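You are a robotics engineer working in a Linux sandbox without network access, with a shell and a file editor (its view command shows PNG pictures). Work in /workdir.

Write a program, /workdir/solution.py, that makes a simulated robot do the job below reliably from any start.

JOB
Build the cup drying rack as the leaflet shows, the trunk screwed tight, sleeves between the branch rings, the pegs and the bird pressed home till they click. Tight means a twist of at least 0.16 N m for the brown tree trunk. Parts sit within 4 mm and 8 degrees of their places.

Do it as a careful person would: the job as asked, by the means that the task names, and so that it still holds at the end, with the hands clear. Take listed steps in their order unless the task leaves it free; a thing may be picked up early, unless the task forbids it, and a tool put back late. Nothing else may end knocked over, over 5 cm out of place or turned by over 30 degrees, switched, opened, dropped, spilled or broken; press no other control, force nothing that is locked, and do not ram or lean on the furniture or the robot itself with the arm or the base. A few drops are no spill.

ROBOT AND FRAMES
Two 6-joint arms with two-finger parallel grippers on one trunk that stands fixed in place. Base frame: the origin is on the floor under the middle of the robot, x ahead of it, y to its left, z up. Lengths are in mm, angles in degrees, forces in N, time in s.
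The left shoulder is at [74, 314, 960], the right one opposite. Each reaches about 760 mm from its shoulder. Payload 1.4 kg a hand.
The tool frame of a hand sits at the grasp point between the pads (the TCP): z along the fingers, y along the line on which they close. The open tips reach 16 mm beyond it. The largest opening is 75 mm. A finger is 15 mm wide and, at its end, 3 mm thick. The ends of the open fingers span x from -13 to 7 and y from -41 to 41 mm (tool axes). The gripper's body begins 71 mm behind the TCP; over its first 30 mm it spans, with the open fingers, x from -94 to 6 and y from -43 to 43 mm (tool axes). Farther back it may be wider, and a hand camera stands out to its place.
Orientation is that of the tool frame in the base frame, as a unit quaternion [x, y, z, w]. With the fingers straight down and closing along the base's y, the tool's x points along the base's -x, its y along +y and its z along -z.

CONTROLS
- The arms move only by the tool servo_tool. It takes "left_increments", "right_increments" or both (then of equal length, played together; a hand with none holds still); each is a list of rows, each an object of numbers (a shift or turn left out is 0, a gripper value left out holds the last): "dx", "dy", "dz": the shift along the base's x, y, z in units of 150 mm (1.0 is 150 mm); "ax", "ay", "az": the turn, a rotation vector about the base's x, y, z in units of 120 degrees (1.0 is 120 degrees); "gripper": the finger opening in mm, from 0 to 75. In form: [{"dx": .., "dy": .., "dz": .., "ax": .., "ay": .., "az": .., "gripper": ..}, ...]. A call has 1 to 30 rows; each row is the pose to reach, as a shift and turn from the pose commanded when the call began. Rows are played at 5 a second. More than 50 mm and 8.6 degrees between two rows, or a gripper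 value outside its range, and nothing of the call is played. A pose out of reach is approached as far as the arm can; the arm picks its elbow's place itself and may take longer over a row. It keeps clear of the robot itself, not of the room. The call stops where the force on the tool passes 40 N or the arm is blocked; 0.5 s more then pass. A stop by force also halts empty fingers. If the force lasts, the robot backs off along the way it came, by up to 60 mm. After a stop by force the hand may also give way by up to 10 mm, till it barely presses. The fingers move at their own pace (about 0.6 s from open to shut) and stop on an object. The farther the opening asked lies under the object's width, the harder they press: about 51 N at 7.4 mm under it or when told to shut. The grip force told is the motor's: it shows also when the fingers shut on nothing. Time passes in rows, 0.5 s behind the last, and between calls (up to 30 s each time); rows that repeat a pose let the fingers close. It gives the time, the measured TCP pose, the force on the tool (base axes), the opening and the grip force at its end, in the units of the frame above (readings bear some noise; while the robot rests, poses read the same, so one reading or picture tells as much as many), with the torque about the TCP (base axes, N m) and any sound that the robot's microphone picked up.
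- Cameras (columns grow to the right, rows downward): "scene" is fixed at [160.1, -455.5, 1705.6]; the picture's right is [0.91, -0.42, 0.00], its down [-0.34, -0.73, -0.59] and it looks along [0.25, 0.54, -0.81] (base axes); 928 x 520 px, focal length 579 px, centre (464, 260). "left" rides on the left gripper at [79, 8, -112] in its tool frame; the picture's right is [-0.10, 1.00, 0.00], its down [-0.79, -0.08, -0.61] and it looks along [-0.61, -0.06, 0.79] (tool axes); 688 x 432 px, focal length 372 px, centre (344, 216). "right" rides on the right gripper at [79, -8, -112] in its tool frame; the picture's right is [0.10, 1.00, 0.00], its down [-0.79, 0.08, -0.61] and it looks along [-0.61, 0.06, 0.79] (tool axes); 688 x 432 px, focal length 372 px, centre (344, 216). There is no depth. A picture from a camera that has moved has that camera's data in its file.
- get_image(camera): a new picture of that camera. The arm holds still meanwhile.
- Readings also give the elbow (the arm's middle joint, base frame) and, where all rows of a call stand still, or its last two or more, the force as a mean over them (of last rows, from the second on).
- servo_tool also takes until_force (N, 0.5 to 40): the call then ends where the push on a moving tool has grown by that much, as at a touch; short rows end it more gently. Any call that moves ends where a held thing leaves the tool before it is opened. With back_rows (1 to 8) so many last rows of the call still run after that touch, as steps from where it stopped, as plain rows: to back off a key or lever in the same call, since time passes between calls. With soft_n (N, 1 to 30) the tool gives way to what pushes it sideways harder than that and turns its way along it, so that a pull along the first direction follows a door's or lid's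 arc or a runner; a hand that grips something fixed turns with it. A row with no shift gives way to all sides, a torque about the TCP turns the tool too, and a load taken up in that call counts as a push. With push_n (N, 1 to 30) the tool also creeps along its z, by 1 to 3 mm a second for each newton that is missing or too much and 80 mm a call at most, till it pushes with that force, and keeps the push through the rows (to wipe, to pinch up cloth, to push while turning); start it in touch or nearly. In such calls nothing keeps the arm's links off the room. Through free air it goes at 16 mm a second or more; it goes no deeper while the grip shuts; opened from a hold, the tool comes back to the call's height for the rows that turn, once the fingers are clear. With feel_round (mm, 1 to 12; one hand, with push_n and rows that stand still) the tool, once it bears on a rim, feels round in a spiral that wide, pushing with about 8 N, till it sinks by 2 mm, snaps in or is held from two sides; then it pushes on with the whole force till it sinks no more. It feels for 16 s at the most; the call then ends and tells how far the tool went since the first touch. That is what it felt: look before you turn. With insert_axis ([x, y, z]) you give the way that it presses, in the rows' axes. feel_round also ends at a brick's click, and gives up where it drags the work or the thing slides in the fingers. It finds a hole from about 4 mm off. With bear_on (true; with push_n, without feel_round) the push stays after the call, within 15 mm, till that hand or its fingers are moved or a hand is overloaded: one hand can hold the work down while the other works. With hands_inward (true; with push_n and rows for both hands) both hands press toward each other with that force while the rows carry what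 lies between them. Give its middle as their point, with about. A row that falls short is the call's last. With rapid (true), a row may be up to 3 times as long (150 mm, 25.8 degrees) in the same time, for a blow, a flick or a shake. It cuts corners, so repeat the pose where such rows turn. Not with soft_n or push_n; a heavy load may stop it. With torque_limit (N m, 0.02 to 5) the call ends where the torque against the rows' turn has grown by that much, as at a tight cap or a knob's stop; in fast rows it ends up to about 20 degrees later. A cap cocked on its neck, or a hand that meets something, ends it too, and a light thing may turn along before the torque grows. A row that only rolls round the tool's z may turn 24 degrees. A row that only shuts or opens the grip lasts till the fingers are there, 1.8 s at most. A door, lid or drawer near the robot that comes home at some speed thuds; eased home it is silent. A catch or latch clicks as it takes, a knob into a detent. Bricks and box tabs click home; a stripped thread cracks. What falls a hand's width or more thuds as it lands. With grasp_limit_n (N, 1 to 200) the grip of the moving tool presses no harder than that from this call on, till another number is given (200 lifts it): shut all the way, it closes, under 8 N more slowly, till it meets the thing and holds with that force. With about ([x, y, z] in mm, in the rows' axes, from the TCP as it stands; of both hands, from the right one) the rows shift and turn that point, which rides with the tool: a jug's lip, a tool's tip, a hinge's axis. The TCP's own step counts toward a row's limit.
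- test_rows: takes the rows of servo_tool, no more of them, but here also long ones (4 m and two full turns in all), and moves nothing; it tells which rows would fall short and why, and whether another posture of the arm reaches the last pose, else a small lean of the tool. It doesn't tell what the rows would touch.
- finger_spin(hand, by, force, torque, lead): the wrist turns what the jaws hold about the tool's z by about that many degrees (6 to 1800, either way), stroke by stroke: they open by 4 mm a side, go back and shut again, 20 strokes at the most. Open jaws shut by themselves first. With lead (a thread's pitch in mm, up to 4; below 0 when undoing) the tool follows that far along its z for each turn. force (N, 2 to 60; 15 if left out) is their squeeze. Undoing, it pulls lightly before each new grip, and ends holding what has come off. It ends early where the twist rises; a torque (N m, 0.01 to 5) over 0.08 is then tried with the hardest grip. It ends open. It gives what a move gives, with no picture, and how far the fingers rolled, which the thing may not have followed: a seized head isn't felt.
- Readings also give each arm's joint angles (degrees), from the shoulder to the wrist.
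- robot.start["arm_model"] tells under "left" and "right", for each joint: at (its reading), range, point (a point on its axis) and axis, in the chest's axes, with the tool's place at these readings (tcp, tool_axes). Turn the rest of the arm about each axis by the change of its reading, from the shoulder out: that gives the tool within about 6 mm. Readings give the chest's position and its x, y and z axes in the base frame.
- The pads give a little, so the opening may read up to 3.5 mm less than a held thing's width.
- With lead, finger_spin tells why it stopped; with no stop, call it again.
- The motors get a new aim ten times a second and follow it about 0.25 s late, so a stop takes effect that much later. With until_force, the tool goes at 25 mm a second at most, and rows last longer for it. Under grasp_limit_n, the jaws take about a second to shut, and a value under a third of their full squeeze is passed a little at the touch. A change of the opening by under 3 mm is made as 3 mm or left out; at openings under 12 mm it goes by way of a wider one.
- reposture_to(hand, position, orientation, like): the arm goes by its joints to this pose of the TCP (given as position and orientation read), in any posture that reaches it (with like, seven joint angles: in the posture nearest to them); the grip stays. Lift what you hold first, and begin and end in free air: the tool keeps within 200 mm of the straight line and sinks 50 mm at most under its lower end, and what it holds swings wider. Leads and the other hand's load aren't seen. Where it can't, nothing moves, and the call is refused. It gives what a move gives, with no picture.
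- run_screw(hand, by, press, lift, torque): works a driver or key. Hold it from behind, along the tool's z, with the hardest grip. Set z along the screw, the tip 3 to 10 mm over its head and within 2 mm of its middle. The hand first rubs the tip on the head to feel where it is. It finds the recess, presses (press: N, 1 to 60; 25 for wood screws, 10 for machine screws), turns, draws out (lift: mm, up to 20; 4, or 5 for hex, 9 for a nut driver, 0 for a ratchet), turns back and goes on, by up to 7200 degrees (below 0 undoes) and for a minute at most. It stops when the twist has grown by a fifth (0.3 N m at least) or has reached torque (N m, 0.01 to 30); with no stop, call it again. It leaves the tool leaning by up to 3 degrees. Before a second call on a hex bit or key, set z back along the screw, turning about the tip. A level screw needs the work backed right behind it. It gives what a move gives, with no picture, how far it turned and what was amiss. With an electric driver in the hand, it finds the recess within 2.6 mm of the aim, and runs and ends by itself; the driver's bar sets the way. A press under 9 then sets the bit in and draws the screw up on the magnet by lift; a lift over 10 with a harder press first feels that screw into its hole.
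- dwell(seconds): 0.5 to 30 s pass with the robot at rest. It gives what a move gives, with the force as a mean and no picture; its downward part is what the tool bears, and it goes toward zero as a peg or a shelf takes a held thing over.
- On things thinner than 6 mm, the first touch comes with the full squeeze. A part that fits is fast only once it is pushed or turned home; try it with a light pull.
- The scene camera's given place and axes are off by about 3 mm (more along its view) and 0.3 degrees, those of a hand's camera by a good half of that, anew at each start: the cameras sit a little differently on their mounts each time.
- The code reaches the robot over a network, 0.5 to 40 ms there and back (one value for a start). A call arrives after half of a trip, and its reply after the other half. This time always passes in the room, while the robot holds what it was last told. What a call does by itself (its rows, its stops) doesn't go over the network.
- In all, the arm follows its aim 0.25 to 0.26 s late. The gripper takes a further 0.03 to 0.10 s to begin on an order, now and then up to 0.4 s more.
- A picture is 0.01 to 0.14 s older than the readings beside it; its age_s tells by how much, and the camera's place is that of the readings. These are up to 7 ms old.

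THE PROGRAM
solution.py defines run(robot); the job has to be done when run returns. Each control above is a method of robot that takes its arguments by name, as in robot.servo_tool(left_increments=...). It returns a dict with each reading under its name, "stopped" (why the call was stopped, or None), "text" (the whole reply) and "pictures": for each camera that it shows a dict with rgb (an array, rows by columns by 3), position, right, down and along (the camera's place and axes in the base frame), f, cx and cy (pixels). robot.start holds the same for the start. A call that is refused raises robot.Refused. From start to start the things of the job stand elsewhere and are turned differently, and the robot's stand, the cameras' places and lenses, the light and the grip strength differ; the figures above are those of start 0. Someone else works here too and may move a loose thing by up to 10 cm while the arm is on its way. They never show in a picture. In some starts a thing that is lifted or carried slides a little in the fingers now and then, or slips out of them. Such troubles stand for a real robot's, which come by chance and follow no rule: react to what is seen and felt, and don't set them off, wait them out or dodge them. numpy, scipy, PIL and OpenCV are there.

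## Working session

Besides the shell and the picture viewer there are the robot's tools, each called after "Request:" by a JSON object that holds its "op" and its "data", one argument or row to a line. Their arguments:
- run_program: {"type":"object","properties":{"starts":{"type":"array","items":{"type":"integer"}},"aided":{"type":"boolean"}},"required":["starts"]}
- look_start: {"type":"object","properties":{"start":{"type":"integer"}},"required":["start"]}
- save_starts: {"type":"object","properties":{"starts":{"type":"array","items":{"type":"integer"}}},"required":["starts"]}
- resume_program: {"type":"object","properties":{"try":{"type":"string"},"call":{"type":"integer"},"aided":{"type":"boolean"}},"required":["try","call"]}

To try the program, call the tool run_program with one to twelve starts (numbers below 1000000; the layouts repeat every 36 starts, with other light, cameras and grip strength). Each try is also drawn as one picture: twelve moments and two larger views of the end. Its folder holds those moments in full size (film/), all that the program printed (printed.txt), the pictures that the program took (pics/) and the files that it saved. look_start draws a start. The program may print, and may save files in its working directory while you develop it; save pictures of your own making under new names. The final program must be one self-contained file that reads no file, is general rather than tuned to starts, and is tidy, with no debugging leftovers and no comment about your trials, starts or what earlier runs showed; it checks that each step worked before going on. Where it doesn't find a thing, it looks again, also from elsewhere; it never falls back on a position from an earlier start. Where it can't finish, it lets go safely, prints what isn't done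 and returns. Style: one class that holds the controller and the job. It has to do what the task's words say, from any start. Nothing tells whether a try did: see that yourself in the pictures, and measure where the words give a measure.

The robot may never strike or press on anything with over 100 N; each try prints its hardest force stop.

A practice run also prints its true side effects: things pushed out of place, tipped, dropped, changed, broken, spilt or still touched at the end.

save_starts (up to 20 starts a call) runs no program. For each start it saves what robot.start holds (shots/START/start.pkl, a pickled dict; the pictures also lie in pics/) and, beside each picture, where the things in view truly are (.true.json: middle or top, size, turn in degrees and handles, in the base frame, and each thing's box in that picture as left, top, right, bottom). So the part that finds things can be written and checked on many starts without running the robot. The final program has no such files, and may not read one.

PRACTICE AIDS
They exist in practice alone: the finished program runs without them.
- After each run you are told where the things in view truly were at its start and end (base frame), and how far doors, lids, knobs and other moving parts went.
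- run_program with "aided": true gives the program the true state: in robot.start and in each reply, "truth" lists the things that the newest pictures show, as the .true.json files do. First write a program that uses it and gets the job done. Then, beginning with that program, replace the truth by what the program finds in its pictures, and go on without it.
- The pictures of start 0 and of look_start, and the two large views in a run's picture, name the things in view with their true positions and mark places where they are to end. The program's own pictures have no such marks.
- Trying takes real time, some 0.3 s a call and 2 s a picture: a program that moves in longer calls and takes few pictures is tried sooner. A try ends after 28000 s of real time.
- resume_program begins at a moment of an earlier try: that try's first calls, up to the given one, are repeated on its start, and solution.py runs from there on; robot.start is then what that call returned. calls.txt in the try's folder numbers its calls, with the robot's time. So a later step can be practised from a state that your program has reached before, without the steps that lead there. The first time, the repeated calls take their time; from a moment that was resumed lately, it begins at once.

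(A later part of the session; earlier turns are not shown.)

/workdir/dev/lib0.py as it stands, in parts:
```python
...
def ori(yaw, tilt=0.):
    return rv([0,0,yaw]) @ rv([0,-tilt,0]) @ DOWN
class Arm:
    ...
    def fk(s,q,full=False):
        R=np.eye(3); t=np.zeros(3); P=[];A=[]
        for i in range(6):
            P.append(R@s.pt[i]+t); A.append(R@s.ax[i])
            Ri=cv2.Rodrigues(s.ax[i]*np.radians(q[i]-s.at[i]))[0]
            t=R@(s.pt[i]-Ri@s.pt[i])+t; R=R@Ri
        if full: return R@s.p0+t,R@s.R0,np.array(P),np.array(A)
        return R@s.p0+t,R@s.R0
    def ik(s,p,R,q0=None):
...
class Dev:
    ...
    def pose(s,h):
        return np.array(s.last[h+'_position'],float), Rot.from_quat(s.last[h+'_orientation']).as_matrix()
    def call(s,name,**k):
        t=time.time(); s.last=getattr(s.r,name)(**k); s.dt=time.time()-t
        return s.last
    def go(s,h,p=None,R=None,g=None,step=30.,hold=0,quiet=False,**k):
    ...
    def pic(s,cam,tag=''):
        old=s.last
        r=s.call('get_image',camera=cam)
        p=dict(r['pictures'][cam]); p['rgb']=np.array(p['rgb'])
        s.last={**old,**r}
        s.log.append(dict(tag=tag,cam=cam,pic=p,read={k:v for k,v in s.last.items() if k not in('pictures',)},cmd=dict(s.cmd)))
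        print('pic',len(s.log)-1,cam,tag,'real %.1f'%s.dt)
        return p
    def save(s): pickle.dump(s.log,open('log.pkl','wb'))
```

View /workdir/z.png

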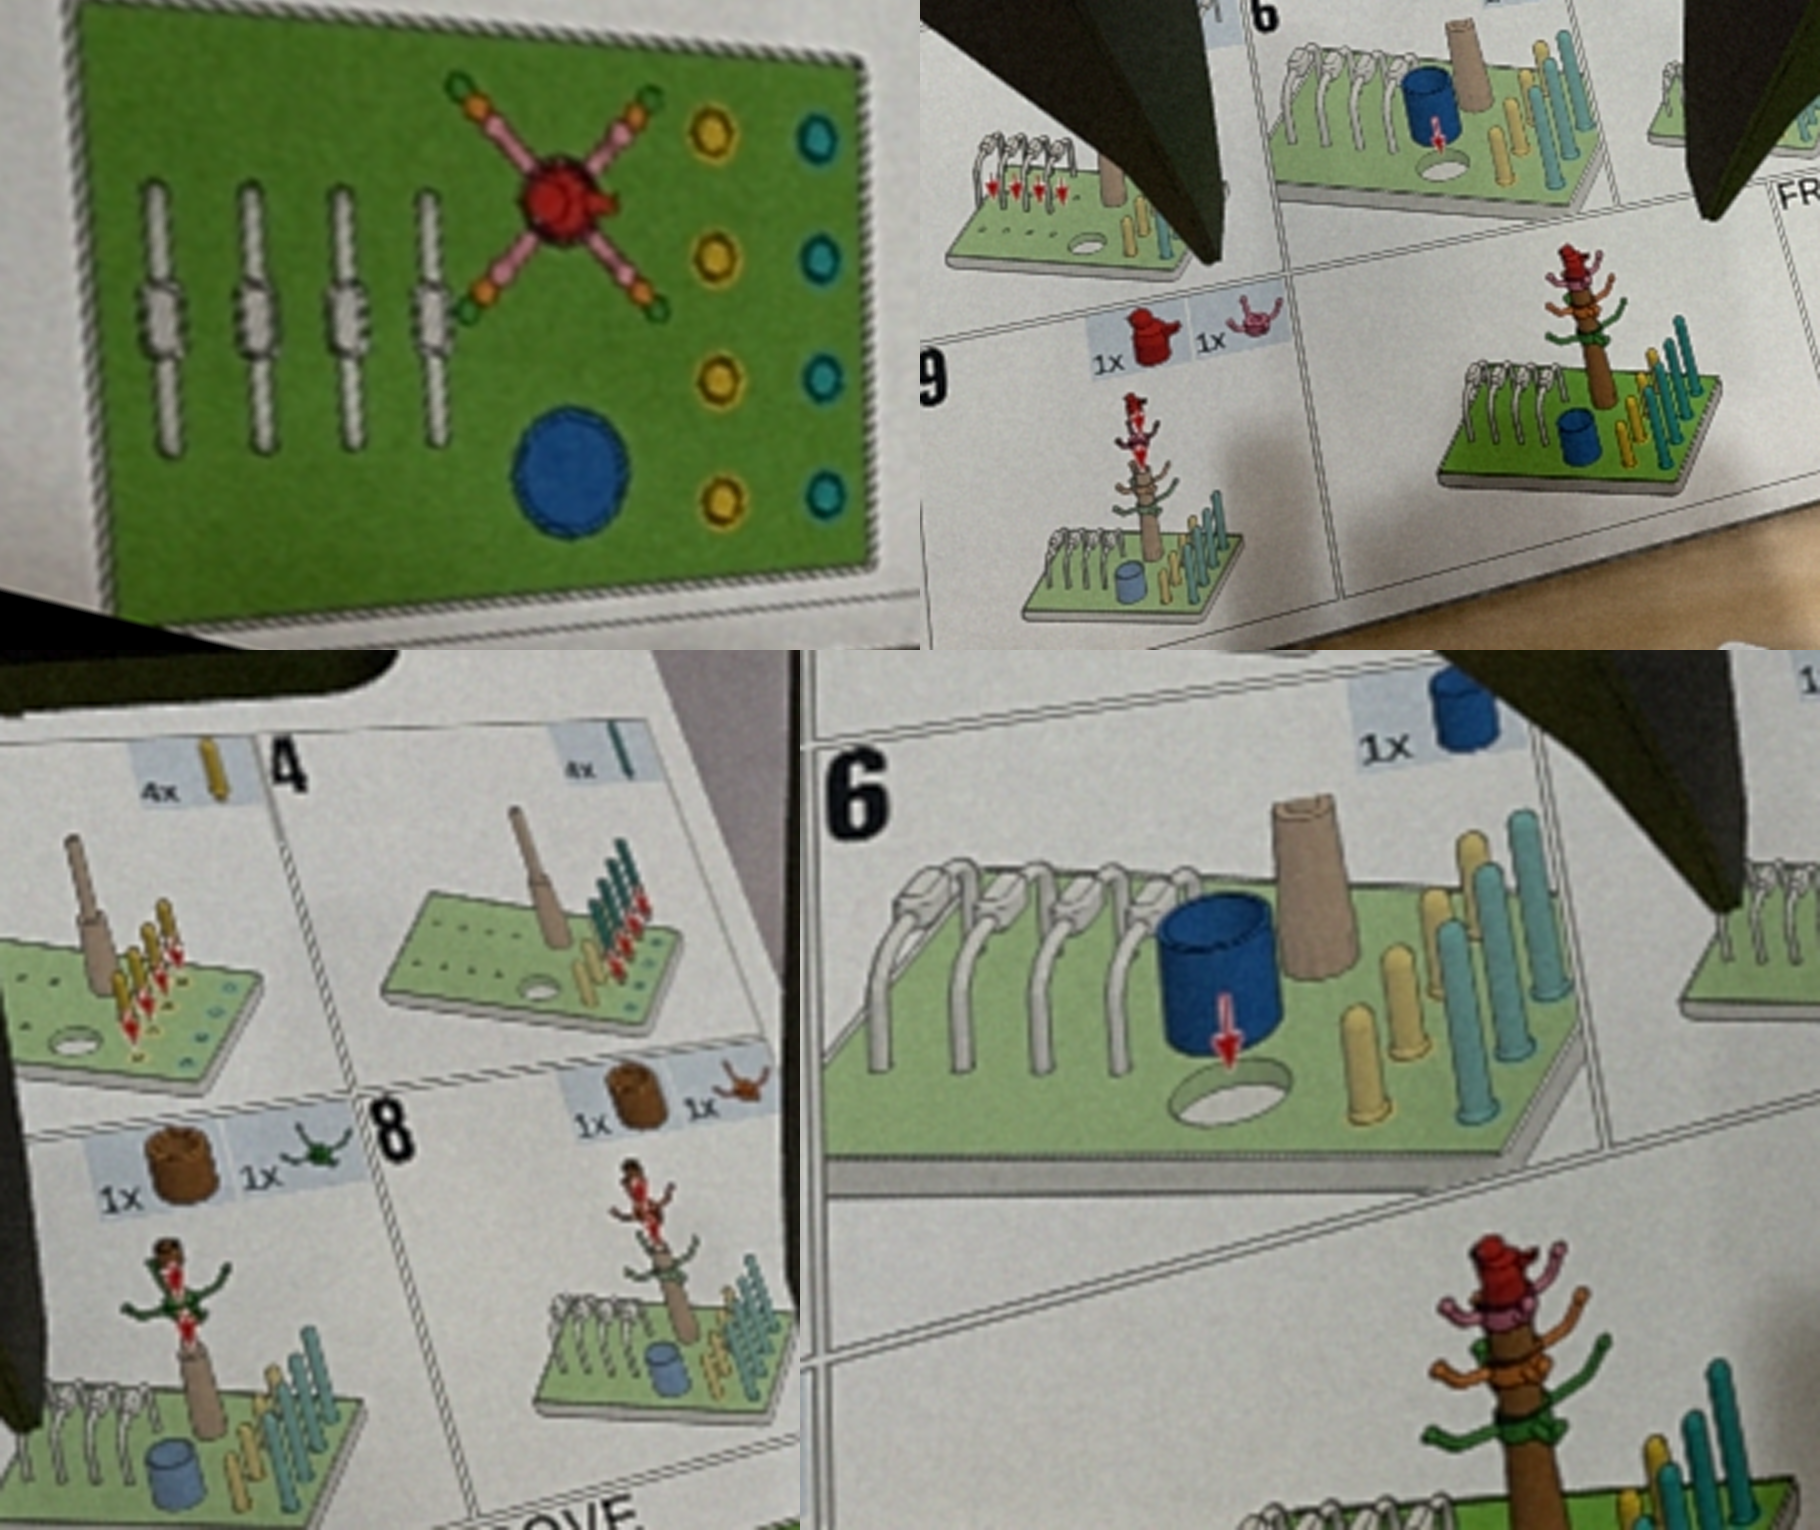

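```bash
cd /workdir && cat > dev/e2.py <<'E'
def run(robot):
    D=Dev(robot)
    A={h:Arm(robot.start['arm_model'][h]) for h in('left','right')}
    def J(h): return np.array(D.last[h+'_joint angles'])[[0,1,3,4,5,6]]
    def jgo(h,q,hold=0,**k):
        p,R=A[h].fk(q); D.go(h,p,R,hold=hold,quiet=True,**k)
        pm,Rm=D.pose(h); qm,_=A[h].ik(pm,Rm,J(h))
        print(h,'cmd',q,'err',J(h)-q,'ikdiff',qm-J(h),'F',D.last[h+'_ft_force'],'t',D.last['clock'])
    D.go('right',[300,-400,980],ori(0,0))
    h='left'
    D.go(h,[330,150,960],ori(-20,0),hold=3); D.pic(h,'base')
    D.go(h,[310,100,930],ori(-10,0),hold=3); D.pic(h,'base')
    D.go(h,[360,60,880],ori(0,-10),hold=3); D.pic(h,'base')
    D.go(h,[380,130,900],ori(-60,-5),hold=3); D.pic(h,'base')
    D.go(h,[380,130,900],ori(-100,-10),hold=3); D.pic(h,'base')
    D.go(h,[380,30,900],ori(40,-10),hold=3); D.pic(h,'base')
    D.go(h,[400,60,850],ori(-20,0),hold=3); D.pic(h,'base')
    q,_=A[h].ik(np.array([370,70,870.]),ori(-20,0),J(h))
    jgo(h,q); 
    for i in range(3):
        D.call('dwell',seconds=0.5); print('dwell',J(h)-q, D.pose(h)[0])
    D.pic(h,'step')
    for d in [3,.3,.3,.3,-.3,-.5,-.5,-.5,-.5,-.5,-.3,-.3,-3,-.1,-.1,-.1,-.1,1,1,1,1]:
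        q=q+d*np.array([1,-1,1,1,1,1]); jgo(h,q,hold=2); D.pic(h,'step')
    D.go(h,[380,340,900],ori(0,0),hold=3); D.pic(h,'hoops')
    D.go(h,[350,340,850],ori(0,10),hold=3); D.pic(h,'hoops')
    D.go(h,[400,400,860],ori(-80,10),hold=3); D.pic(h,'hoops')
    D.go(h,[400,400,920],ori(0,10),hold=0)
    D.go(h,[490,345,850],ori(0,15),hold=3); D.pic(h,'pegs')
    D.go(h,[300,450,980],ori(0,0))
    h='right'
    D.go(h,[340,0,930],ori(20,0),hold=3); D.pic(h,'base')
    D.go(h,[400,20,880],ori(50,-5),hold=3); D.pic(h,'base')
    D.go(h,[400,50,850],ori(0,5),hold=3); D.pic(h,'base')
    D.go(h,[400,-150,900],ori(0,0),hold=0)
    D.go(h,[455,-155,810],ori(0,5),hold=3); D.pic(h,'orange')
    D.go(h,[550,-155,815],ori(0,20),hold=3); D.pic(h,'green')
    D.go(h,[480,-270,810],ori(0,5),hold=3); D.pic(h,'pink')
    D.go(h,[400,-270,810],ori(0,5),hold=3); D.pic(h,'sleeves')
    D.go(h,[345,-270,820],ori(0,15),hold=3); D.pic(h,'bird')
    D.go(h,[370,-295,825],ori(80,15),hold=3); D.pic(h,'bird')
    D.go(h,[370,-240,825],ori(-80,15),hold=3); D.pic(h,'bird')
    D.go(h,[450,-300,900],ori(0,15),hold=0)
    D.go(h,[550,-305,850],ori(0,30),hold=3); D.pic(h,'trunk')
    for g in (60,45,30,20,12,0):
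        D.go(h,[350,-20,880],ori(20,0),g=g,hold=4); D.pic(h,'fingers')
    D.save()
E
cat dev/lib0.py dev/e2.py > solution.py
```

```text
(no output)
```

Request:
{"op": "run_program", "data": {
  "starts": [0]
}}

```text
start 0: the program ran to its end; ended at 109 s after 108 calls; force stops 0; side effects: none; picture: runs/005_start0/film.png
truly, at the start (base frame, mm): green rack base middle [470.0, 69.0, 763.0], turned 145.0 degrees; white plate hoop middle [399.0, 407.0, 784.0], turned -91.0 degrees; white plate hoop middle [399.0, 367.0, 784.0], turned -91.0 degrees; white plate hoop middle [398.0, 327.0, 784.0], turned -91.0 degrees; white plate hoop middle [398.0, 287.0, 784.0], turned -91.0 degrees; blue spoon holder middle [379.0, -145.0, 775.0], turned 91.0 degrees; large green branch ring middle [574.0, -155.0, 762.0], turned 91.0 degrees; brown trunk sleeve middle [428.0, -249.0, 759.0], turned 91.0 degrees; medium orange branch ring middle [472.0, -153.0, 762.0], turned 91.0 degrees; brown trunk sleeve middle [429.0, -304.0, 759.0], turned 91.0 degrees; small pink branch ring middle [499.0, -272.0, 762.0], turned 91.0 degrees; short yellow peg middle [519.0, 421.0, 780.0], turned 89.0 degrees; short yellow peg middle [519.0, 371.0, 780.0], turned 89.0 degrees; short yellow peg middle [518.0, 321.0, 780.0], turned 89.0 degrees; short yellow peg middle [518.0, 271.0, 780.0], turned 89.0 degrees; tall teal peg middle [569.0, 420.0, 803.0], turned 89.0 degrees
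truly, at the end (base frame, mm): green rack base middle [470.0, 69.0, 763.0], turned 145.0 degrees; white plate hoop middle [399.0, 407.0, 784.0], turned -91.0 degrees; white plate hoop middle [399.0, 367.0, 784.0], turned -91.0 degrees; white plate hoop middle [398.0, 327.0, 784.0], turned -91.0 degrees; white plate hoop middle [398.0, 287.0, 784.0], turned -91.0 degrees; blue spoon holder middle [379.0, -145.0, 775.0], turned 91.0 degrees; large green branch ring middle [574.0, -155.0, 762.0], turned 91.0 degrees; brown trunk sleeve middle [428.0, -249.0, 759.0], turned 91.0 degrees; medium orange branch ring middle [472.0, -153.0, 762.0], turned 91.0 degrees; brown trunk sleeve middle [429.0, -304.0, 759.0], turned 91.0 degrees; small pink branch ring middle [499.0, -272.0, 762.0], turned 91.0 degrees; short yellow peg middle [519.0, 421.0, 780.0], turned 89.0 degrees; short yellow peg middle [519.0, 371.0, 780.0], turned 89.0 degrees; short yellow peg middle [518.0, 321.0, 780.0], turned 89.0 degrees; short yellow peg middle [518.0, 271.0, 780.0], turned 89.0 degrees; tall teal peg middle [569.0, 420.0, 803.0], turned 89.0 degrees
75.0 t 69.4 real 0.5 
pic 34 right base real 0.8
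right go [400.  50. 850.] err [-32.5 -15.2  11. ] [  0.4   -0.31 -14.36] F [7.3, 6.6, 0.1] w 75.0 t 72.0 real 0.9 
pic 35 right base real 0.6
right go [ 400. -150.  900.] err [-21.2 -10.3  18.4] [ -0.12  -3.91 -16.56] F [4.7, 2.9, 0.9] w 75.0 t 73.9 real 0.8 
right go [ 455. -155.  810.] err [-31.1  -7.4  35.3] [  2.63  -3.09 -15.42] F [-1.3, 0.4, 1.3] w 75.0 t 75.8 real 0.7 
pic 36 right orange real 0.8
right go [ 550. -155.  815.] err [-41.3  -5.2  29.6] [  6.67  -1.27 -13.99] F [-7.3, -2.0, 0.5] w 75.0 t 78.0 real 0.8 
pic 37 right green real 0.5
right go [ 480. -270.  810.] err [-24.5 -10.2  14.3] [  1.13  -2.73 -15.36] F [6.5, 0.6, -1.5] w 75.0 t 80.1 real 1.0 
pic 38 right pink real 0.5
right go [ 400. -270.  810.] err [-32.9 -12.7  20. ] [  0.91  -1.01 -15.5 ] F [4.2, 1.2, 0.0] w 75.0 t 81.8 real 0.7 
pic 39 right sleeves real 0.7
right go [ 345. -270.  820.] err [-31.9 -13.7  21.9] [  3.82  -1.46 -14.91] F [4.6, -0.3, 0.2] w 75.0 t 83.4 real 0.6 
pic 40 right bird real 0.5
right go [ 370. -295.  825.] err [-33.1 -11.   23.9] [  2.58   3.37 -14.82] F [-4.2, 1.1, -0.7] w 75.0 t 86.7 real 1.3 
pic 41 right bird real 0.6
right go [ 370. -240.  825.] err [-33.3 -10.6  24.4] [ -0.69  -5.02 -13.92] F [-3.4, -3.2, -0.3] w 75.0 t 92.3 real 2.1 
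pic 42 right bird real 0.7
right go [ 450. -300.  900.] err [-30.6 -10.   25.4] [  3.93  -4.41 -16.65] F [-5.9, 1.9, -1.9] w 75.0 t 95.0 real 1.1 
right go [ 550. -305.  850.] err [-41.8  -9.   24.3] [  7.28  -1.37 -13.4 ] F [-5.0, 0.2, 0.1] w 75.0 t 96.9 real 1.0 
pic 43 right trunk real 0.6
right go [350. -20. 880.] err [-28.8 -14.7  27.4] [  1.68  -3.56 -14.49] F [-5.2, -5.2, -1.4] w 60.0 t 100.7 real 1.9 
pic 44 right fingers real 0.8
right go [350. -20. 880.] err [-28.8 -14.5  27.5] [  1.68  -3.56 -14.37] F [-3.6, -2.7, -1.3] w 45.1 t 102.4 real 0.9 
pic 45 right fingers real 0.6
right go [350. -20. 880.] err [-28.8 -14.4  27.6] [  1.68  -3.56 -14.37] F [-3.2, -4.2, -1.2] w 29.9 t 104.1 real 0.8 
pic 46 right fingers real 0.6
right go [350. -20. 880.] err [-28.6 -14.2  27.6] [  1.68  -3.56 -14.37] F [-3.6, -3.9, -1.3] w 20.1 t 105.9 real 0.8 
pic 47 right fingers real 0.6
right go [350. -20. 880.] err [-28.9 -14.3  27.7] [  1.81  -3.65 -14.37] F [-2.6, -2.6, -0.1] w 12.1 t 107.4 real 0.7 
pic 48 right fingers real 0.8
right go [350. -20. 880.] err [-28.7 -14.2  27.8] [  1.81  -3.65 -14.37] F [-3.6, -4.0, -0.9] w 0.0 t 109.2 real 0.9 
pic 49 right fingers real 0.6
```

```bash
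cd /workdir/runs/005_start0; grep -v '^pic' printed.txt | cut -c1-200 | head -52; python3 - <<'E'
import pickle
L=pickle.load(open('log.pkl','rb'))
print([ (i,l['tag']) for i,l in enumerate(L) if l['tag']!='step'])
E
```

```text
right go [ 300. -400.  980.] err [-0.6 -2.8 -8.4] [0.11 0.69 0.57] F [-1.3, -0.2, -1.9] w 75.0 t 0.8 real 0.8 
left go [330. 150. 960.] err [-4.8  4.9  1.7] [ 0.08  0.45 -0.39] F [-4.2, 2.8, -2.3] w 75.0 t 4.5 real 2.3 
left go [310. 100. 930.] err [ 1.1  0.8 10.2] [-0.61 -0.41 -0.44] F [0.2, 0.7, 2.7] w 75.0 t 6.2 real 0.9 
left go [360.  60. 880.] err [-0.4  1.4 -0.2] [ 0.35 -1.62 -1.3 ] F [-6.0, 4.1, -0.4] w 75.0 t 8.0 real 0.9 
left go [380. 130. 900.] err [-5.8 -5.1 -8.1] [0.4  2.44 0.48] F [5.4, -3.2, 0.5] w 75.0 t 10.9 real 1.6 
left go [380. 130. 900.] err [-3.4  0.2 -8. ] [0.52 2.11 1.23] F [5.2, -4.5, -0.4] w 75.0 t 13.2 real 1.3 
left go [380.  30. 900.] err [ -2.8   3.1 -12.4] [ 2.01  1.57 -1.02] F [5.9, -4.6, 0.0] w 75.0 t 18.2 real 2.6 
left go [400.  60. 850.] err [ 1.3 -2.2 12.5] [-1.39  0.01  1.23] F [1.4, -0.8, 2.1] w 75.0 t 21.1 real 1.3 
left cmd [34.89 38.05 78.9  63.05 90.   14.89] err [-0.29  1.55 -1.1   1.45 -1.1  -0.29] ikdiff [ 0.02  0.13 -0.18  0.14 -0.06 -0.04] F [6.3, -4.1, 0.5] t 22.1
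dwell [-0.29  1.45 -0.8   1.15 -1.1  -0.29] [367.   70.5 865.2]
dwell [-0.29  1.35 -0.8   1.15 -1.1  -0.29] [366.9  70.5 865.2]
dwell [-0.29  1.35 -0.8   1.15 -1.1  -0.29] [366.9  70.5 865.2]
left cmd [37.89 35.05 81.9  66.05 93.   17.89] err [-0.09  1.45 -0.2  -1.35 -1.   -0.69] ikdiff [ 0.02  0.03 -0.14  0.06  0.01 -0.09] F [5.6, -3.5, -1.0] t 26.3
left cmd [38.19 34.75 82.2  66.35 93.3  18.19] err [-0.29  1.65 -0.4  -1.15 -1.   -0.79] ikdiff [-0.06 -0.08  0.12 -0.16 -0.   -0.02] F [4.2, -2.9, -1.3] t 27.4
left cmd [38.49 34.45 82.5  66.65 93.6  18.49] err [-0.39  1.95 -0.7  -0.75 -1.   -0.49] ikdiff [-0.05  0.01 -0.02 -0.02 -0.09 -0.03] F [4.5, -2.5, -1.3] t 28.6
left cmd [38.79 34.15 82.8  66.95 93.9  18.79] err [-0.29  2.05 -0.9  -0.95 -1.   -0.59] ikdiff [-0.03  0.01 -0.08  0.02  0.   -0.04] F [5.4, -3.0, -1.2] t 29.7
left cmd [38.49 34.45 82.5  66.65 93.6  18.49] err [-0.09  1.75 -0.6  -0.65 -0.7  -0.29] ikdiff [-0.03  0.01 -0.06 -0.    0.01 -0.03] F [4.7, -2.5, -0.1] t 30.8
left cmd [37.99 34.95 82.   66.15 93.1  17.99] err [ 0.21  1.25 -0.2  -0.25 -0.3   0.11] ikdiff [-0.05  0.04 -0.    0.05  0.01  0.09] F [2.6, -1.9, -0.7] t 32.0
left cmd [37.49 35.45 81.5  65.65 92.6  17.49] err [0.41 0.85 0.3  0.25 0.1  0.61] ikdiff [ 0.01 -0.04 -0.02 -0.02  0.02 -0.04] F [-1.6, 0.6, -1.3] t 33.1
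left cmd [36.99 35.95 81.   65.15 92.1  16.99] err [0.51 0.35 0.7  0.65 0.6  1.01] ikdiff [ 0.02  0.04 -0.04  0.06 -0.06  0.02] F [-2.7, 1.6, -1.6] t 34.3
left cmd [36.49 36.45 80.5  64.65 91.6  16.49] err [ 0.51 -0.05  0.4   1.15  1.    0.71] ikdiff [-0.    0.07 -0.17  0.16  0.04  0.04] F [-4.2, 2.2, -1.5] t 35.4
left cmd [35.99 36.95 80.   64.15 91.1  15.99] err [ 0.51 -0.55  0.8   1.55  1.5   1.11] ikdiff [ 0.05 -0.06  0.14 -0.15 -0.05 -0.08] F [-4.9, 3.9, -1.9] t 36.5
left cmd [35.69 37.25 79.7  63.85 90.8  15.69] err [ 0.51 -0.85  0.9   1.55  1.3   0.81] ikdiff [ 0.02  0.09 -0.13  0.1   0.01  0.06] F [-5.5, 2.9, -0.6] t 37.7
left cmd [35.39 37.55 79.4  63.55 90.5  15.39] err [ 0.31 -1.05  0.9   1.15  1.2   0.71] ikdiff [ 0.01 -0.02 -0.06  0.   -0.1   0.04] F [-4.3, 3.3, -1.2] t 38.8
left cmd [32.39 40.55 76.4  60.55 87.5  12.39] err [ 0.21 -1.15  0.7   1.65  1.2   0.71] ikdiff [ 0.02  0.15 -0.2   0.21  0.04  0.06] F [-6.1, 4.2, -0.3] t 40.0
left cmd [32.29 40.65 76.3  60.45 87.4  12.29] err [ 0.31 -1.15  0.7   1.55  1.1   0.81] ikdiff [-0.04  0.01 -0.08  0.08  0.01  0.01] F [-6.4, 2.8, 0.1] t 41.1
left cmd [32.19 40.75 76.2  60.35 87.3  12.19] err [ 0.41 -1.05  0.4   1.65  1.2   0.81] ikdiff [-0.05  0.06 -0.12  0.12 -0.05 -0.02] F [-7.6, 4.4, 0.1] t 42.3
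left cmd [32.09 40.85 76.1  60.25 87.2  12.09] err [ 0.41 -1.15  0.5   1.35  1.1   0.71] ikdiff [-0.05  0.03 -0.04 -0.01 -0.14 -0.02] F [-5.2, 2.5, 0.5] t 43.4
left cmd [31.99 40.95 76.   60.15 87.1  11.99] err [ 0.51 -1.25  0.5   1.45  1.1   0.81] ikdiff [-0.06  0.05  0.02  0.01 -0.04 -0.03] F [-4.4, 2.6, -0.8] t 44.6
left cmd [32.99 39.95 77.   61.15 88.1  12.99] err [-0.19 -0.25 -0.4   0.35  0.3  -0.19] ikdiff [-0.02 -0.03  0.    0.03 -0.09 -0.04] F [0.2, 0.5, 0.6] t 45.7
left cmd [33.99 38.95 78.   62.15 89.1  13.99] err [-0.09  0.55 -0.5  -0.65 -0.6  -0.49] ikdiff [ 0.02 -0.02  0.01  0.    0.04  0.04] F [3.8, -3.5, 0.6] t 46.8
left cmd [34.99 37.95 79.   63.15 90.1  14.99] err [-0.09  1.55 -1.   -0.85 -1.   -0.39] ikdiff [-0.05  0.03 -0.11  0.11 -0.03  0.08] F [5.0, -2.5, 0.2] t 48.0
left cmd [35.99 36.95 80.   64.15 91.1  15.99] err [-0.29  2.15 -0.7  -1.25 -1.1  -0.69] ikdiff [-0.09 -0.09  0.15 -0.12 -0.08  0.02] F [6.0, -2.1, -1.1] t 49.1
left go [380. 340. 900.] err [-5.8 -0.8 -9. ] [0.34 1.49 0.8 ] F [-1.9, 0.6, -3.5] w 75.0 t 52.3 real 1.2 
left go [350. 340. 850.] err [-3.7 -0.2 -3.7] [0.64 2.2  0.52] F [5.5, 0.5, -0.8] w 75.0 t 53.8 real 0.6 
left go [400. 400. 860.] err [-1.  1.  2.] [ 1.42 -0.59  0.49] F [-4.8, -3.4, -1.1] w 75.0 t 57.2 real 1.3 
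left go [400. 400. 920.] err [ -0.6  -5.  -16. ] [-1.61  1.28 -2.67] F [0.0, -0.5, -3.1] w 75.0 t 59.9 real 1.0 
left go [490. 345. 850.] err [-10.2  -1.2   3.4] [-1.15  1.45 -0.96] F [-5.5, -0.2, -0.1] w 75.0 t 62.0 real 0.8 
left go [300. 450. 980.] err [  8.8  -4.3 -11. ] [-1.15 -0.23  1.03] F [2.2, -0.7, -1.1] w 75.0 t 64.4 real 0.9 
right go [340.   0. 930.] err [1.4 0.6 3.4] [ 1.45 -0.33  0.39] F [-6.1, -6.9, -1.9] w 75.0 t 68.3 real 1.6 
right go [400.  20. 880.] err [-28.1  -2.8  33.2] [  3.97  -3.2  -16.67] F [-5.4, -4.6, -1.4] w 75.0 t 69.4 real 0.5 
right go [400.  50. 850.] err [-32.5 -15.2  11. ] [  0.4   -0.31 -14.36] F [7.3, 6.6, 0.1] w 75.0 t 72.0 real 0.9 
right go [ 400. -150.  900.] err [-21.2 -10.3  18.4] [ -0.12  -3.91 -16.56] F [4.7, 2.9, 0.9] w 75.0 t 73.9 real 0.8 
right go [ 455. -155.  810.] err [-31.1  -7.4  35.3] [  2.63  -3.09 -15.42] F [-1.3, 0.4, 1.3] w 75.0 t 75.8 real 0.7 
right go [ 550. -155.  815.] err [-41.3  -5.2  29.6] [  6.67  -1.27 -13.99] F [-7.3, -2.0, 0.5] w 75.0 t 78.0 real 0.8 
right go [ 480. -270.  810.] err [-24.5 -10.2  14.3] [  1.13  -2.73 -15.36] F [6.5, 0.6, -1.5] w 75.0 t 80.1 real 1.0 
right go [ 400. -270.  810.] err [-32.9 -12.7  20. ] [  0.91  -1.01 -15.5 ] F [4.2, 1.2, 0.0] w 75.0 t 81.8 real 0.7 
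right go [ 345. -270.  820.] err [-31.9 -13.7  21.9] [  3.82  -1.46 -14.91] F [4.6, -0.3, 0.2] w 75.0 t 83.4 real 0.6 
right go [ 370. -295.  825.] err [-33.1 -11.   23.9] [  2.58   3.37 -14.82] F [-4.2, 1.1, -0.7] w 75.0 t 86.7 real 1.3 
right go [ 370. -240.  825.] err [-33.3 -10.6  24.4] [ -0.69  -5.02 -13.92] F [-3.4, -3.2, -0.3] w 75.0 t 92.3 real 2.1 
right go [ 450. -300.  900.] err [-30.6 -10.   25.4] [  3.93  -4.41 -16.65] F [-5.9, 1.9, -1.9] w 75.0 t 95.0 real 1.1 
right go [ 550. -305.  850.] err [-41.8  -9.   24.3] [  7.28  -1.37 -13.4 ] F [-5.0, 0.2, 0.1] w 75.0 t 96.9 real 1.0 
[(0, 'base'), (1, 'base'), (2, 'base'), (3, 'base'), (4, 'base'), (5, 'base'), (6, 'base'), (29, 'hoops'), (30, 'hoops'), (31, 'hoops'), (32, 'pegs'), (33, 'base'), (34, 'base'), (35, 'base'), (36, 'orange'), (37, 'green'), (38, 'pink'), (39, 'sleeves'), (40, 'bird'), (41, 'bird'), (42, 'bird'), (43, 'trunk'), (44, 'fingers'), (45, 'fingers'), (46, 'fingers'), (47, 'fingers'), (48, 'fingers'), (49, 'fingers')]
```

```bash
cd /workdir; cat > dev/ml.py <<'E'
import sys,pickle,cv2,numpy as np
# usage: ml.py log.pkl cols scale idx...
L=pickle.load(open(sys.argv[1],'rb')); cols,sc=int(sys.argv[2]),float(sys.argv[3])
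ims=[]
for i in map(int,sys.argv[4:]):
    im=np.ascontiguousarray(L[i]['pic']['rgb'][:,:,::-1]); im=cv2.resize(im,(int(688*sc),int(432*sc)),interpolation=cv2.INTER_CUBIC if sc>1 else cv2.INTER_AREA)
    cv2.putText(im,f"{i} {L[i]['tag']}",(5,18),0,0.55,(0,0,255),2); ims.append(im)
while len(ims)%cols: ims.append(np.zeros_like(ims[0]))
cv2.imwrite('/workdir/z.png',np.vstack([np.hstack(ims[i:i+cols]) for i in range(0,len(ims),cols)]))
E
python3 dev/ml.py runs/005_start0/log.pkl 3 0.9 0 2 6 29 30 31 32 33 35 37 39 40 43 47 49
```

```text
(no output)
```

View /workdir/z.png

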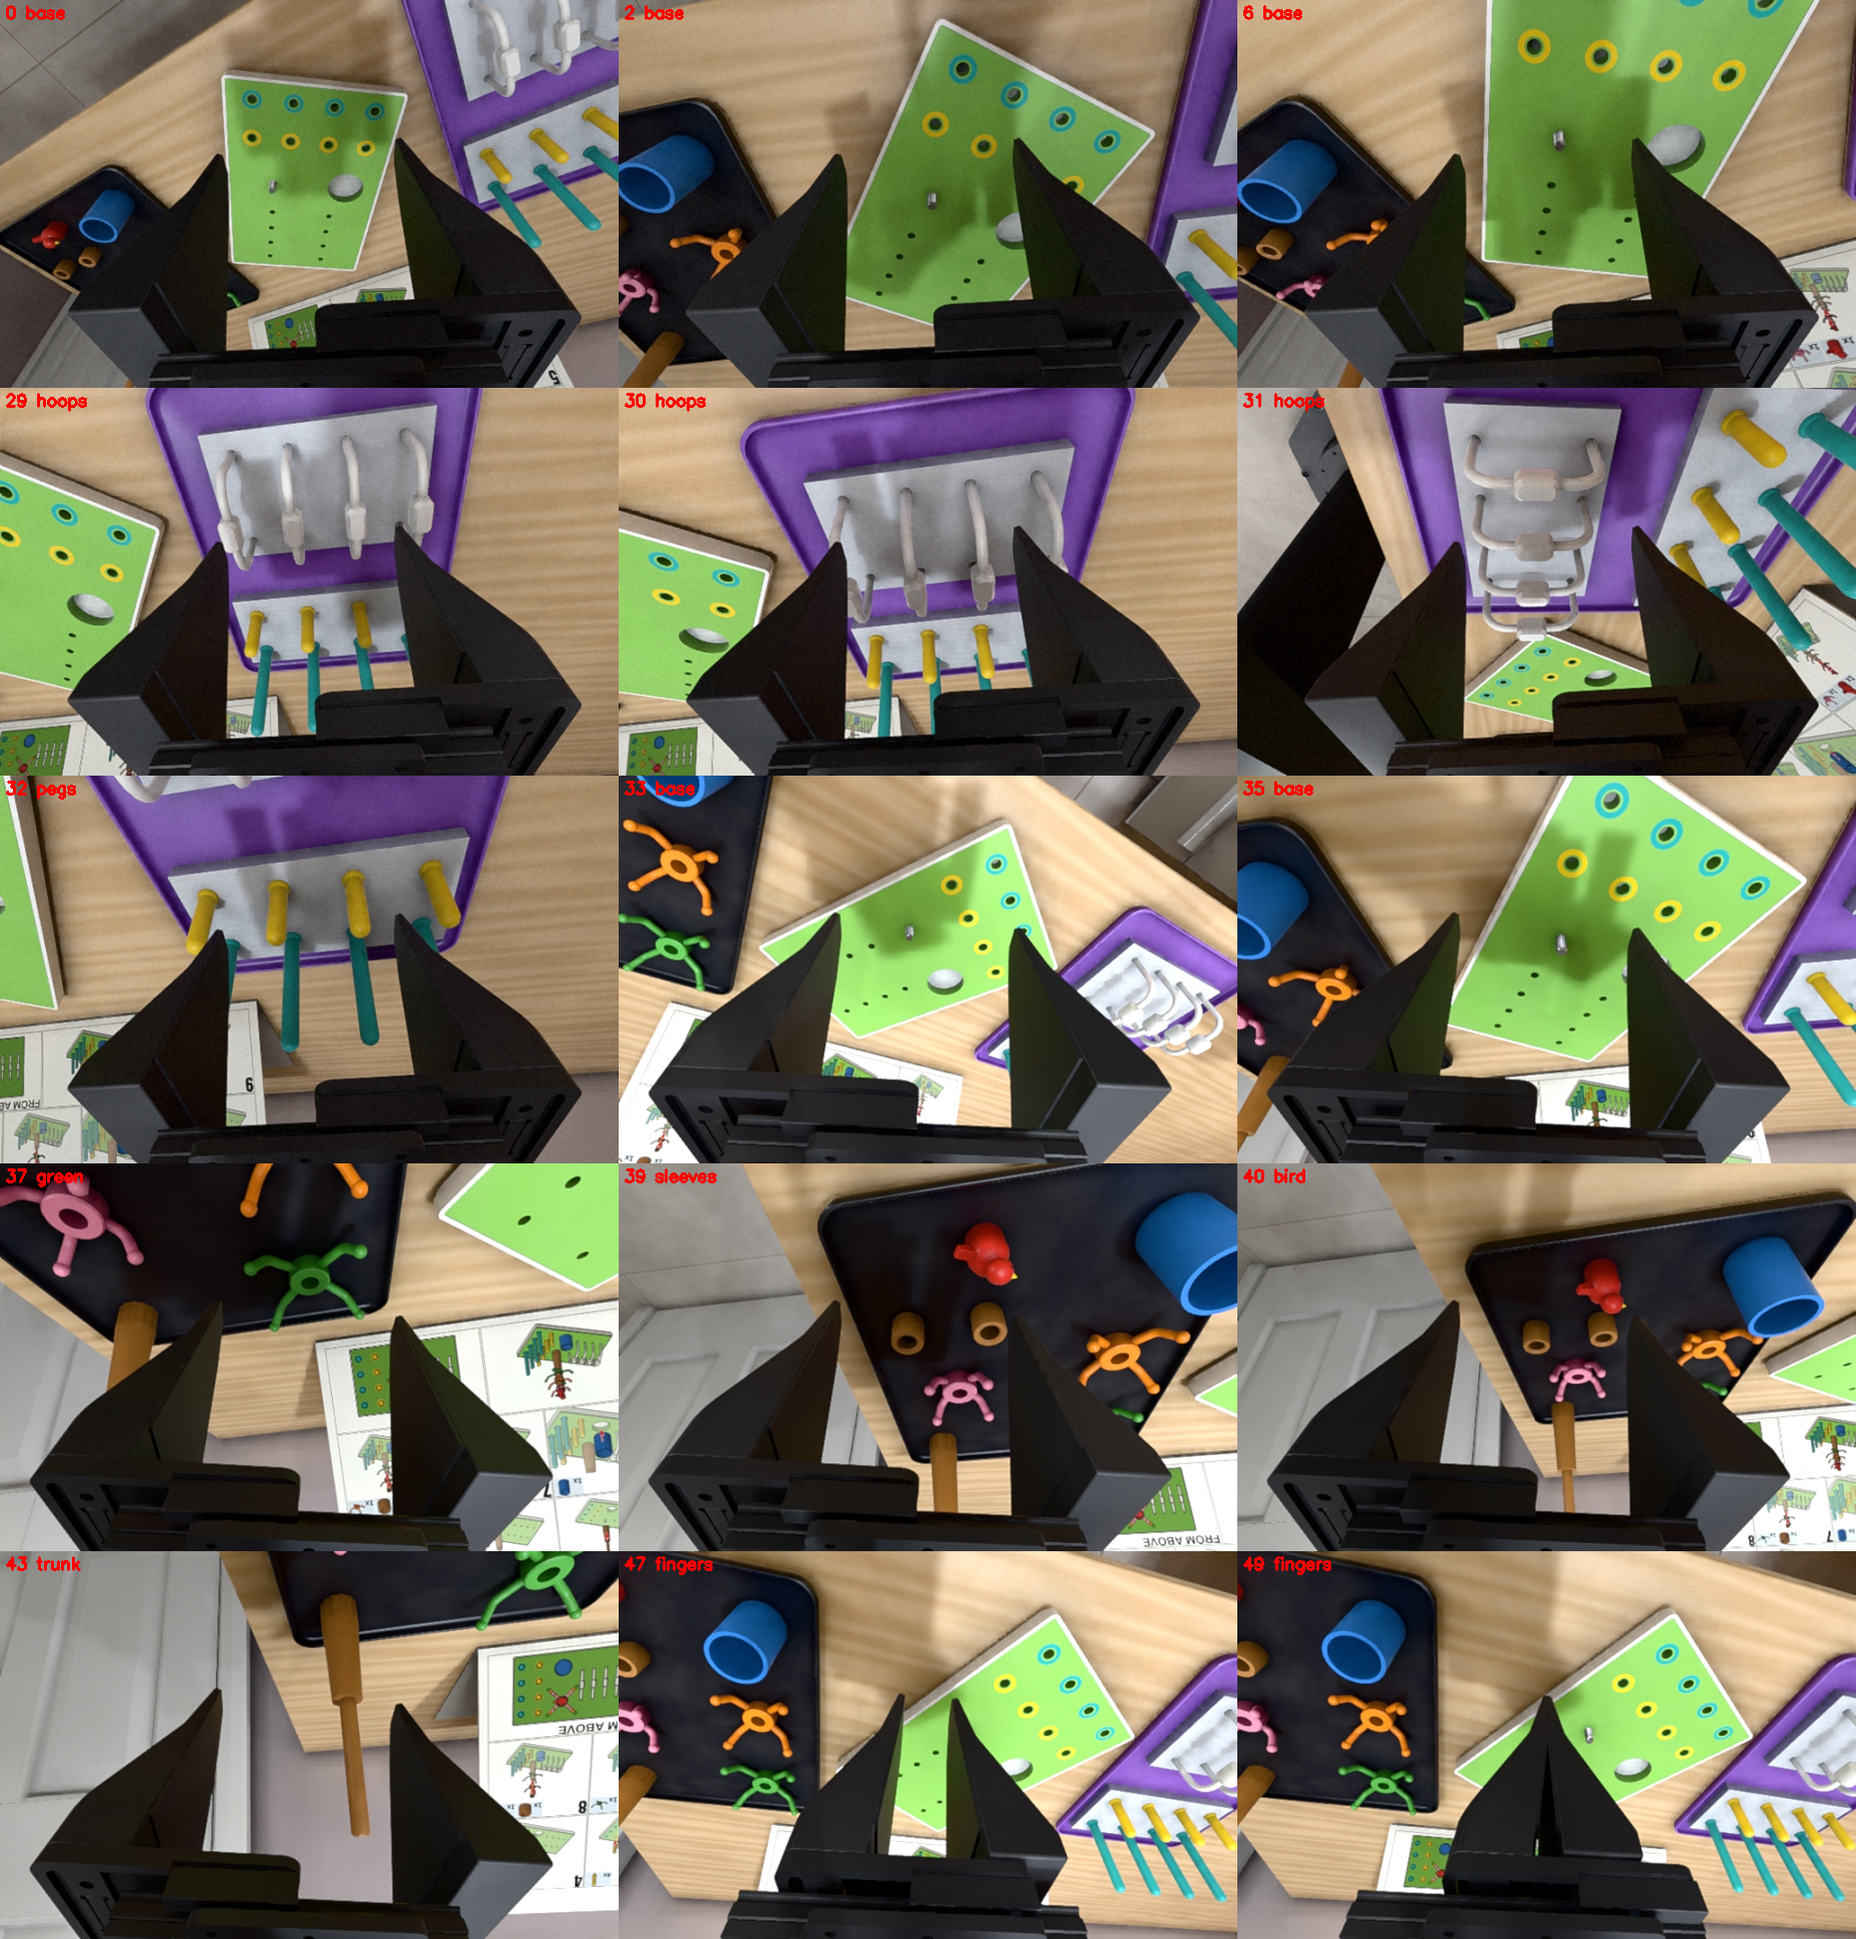

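```bash
cd /workdir; cat > dev/a1.py <<'E'
import sys; sys.path.insert(0,'/workdir/dev')
from lib0 import *
L=pickle.load(open('runs/005_start0/log.pkl','rb'))
p=L[0]['pic']; im=p['rgb']
# outer corners in picture 0 (x+ = pegs end)
uv=np.float32([[246.5,78.5],[453,104],[395,301],[256,291.5]])
W=np.float32([[133,88,0],[133,-88,0],[-133,-88,0],[-133,88,0]])
K=np.array([[p['f'],0,p['cx']-.5],[0,p['f'],p['cy']-.5],[0,0,1]])
ok,r,t=cv2.solvePnP(W,uv,K,None,flags=cv2.SOLVEPNP_IPPE)
print(cv2.projectPoints(W,r,t,K,None)[0][:,0]-uv)
R=cv2.Rodrigues(r)[0]
S=5; gx,gy=np.meshgrid(np.arange(-140*S,140*S)/S,-np.arange(-95*S,95*S)/S)
P=np.stack([gx,gy,0*gx],-1)@R.T+t.ravel(); U=P@K.T
out=cv2.remap(im,(U[...,0]/U[...,2]).astype('f4'),(U[...,1]/U[...,2]).astype('f4'),cv2.INTER_CUBIC)[:,:,::-1].copy()
for x in range(-130,140,10): cv2.line(out,((x+140)*S,0),((x+140)*S,950),(255,0,0) if x%50 else (0,0,255),1)
for y in range(-90,100,10): cv2.line(out,(0,(95-y)*S),(1400,(95-y)*S),(255,0,0) if y%50 else (0,0,255),1)
cv2.imwrite('z.png',out)
E
python3 dev/a1.py
```

```text
[[-1.1   1.27]
 [ 1.33 -0.99]
 [-0.96  0.41]
 [ 0.8  -0.58]]
```

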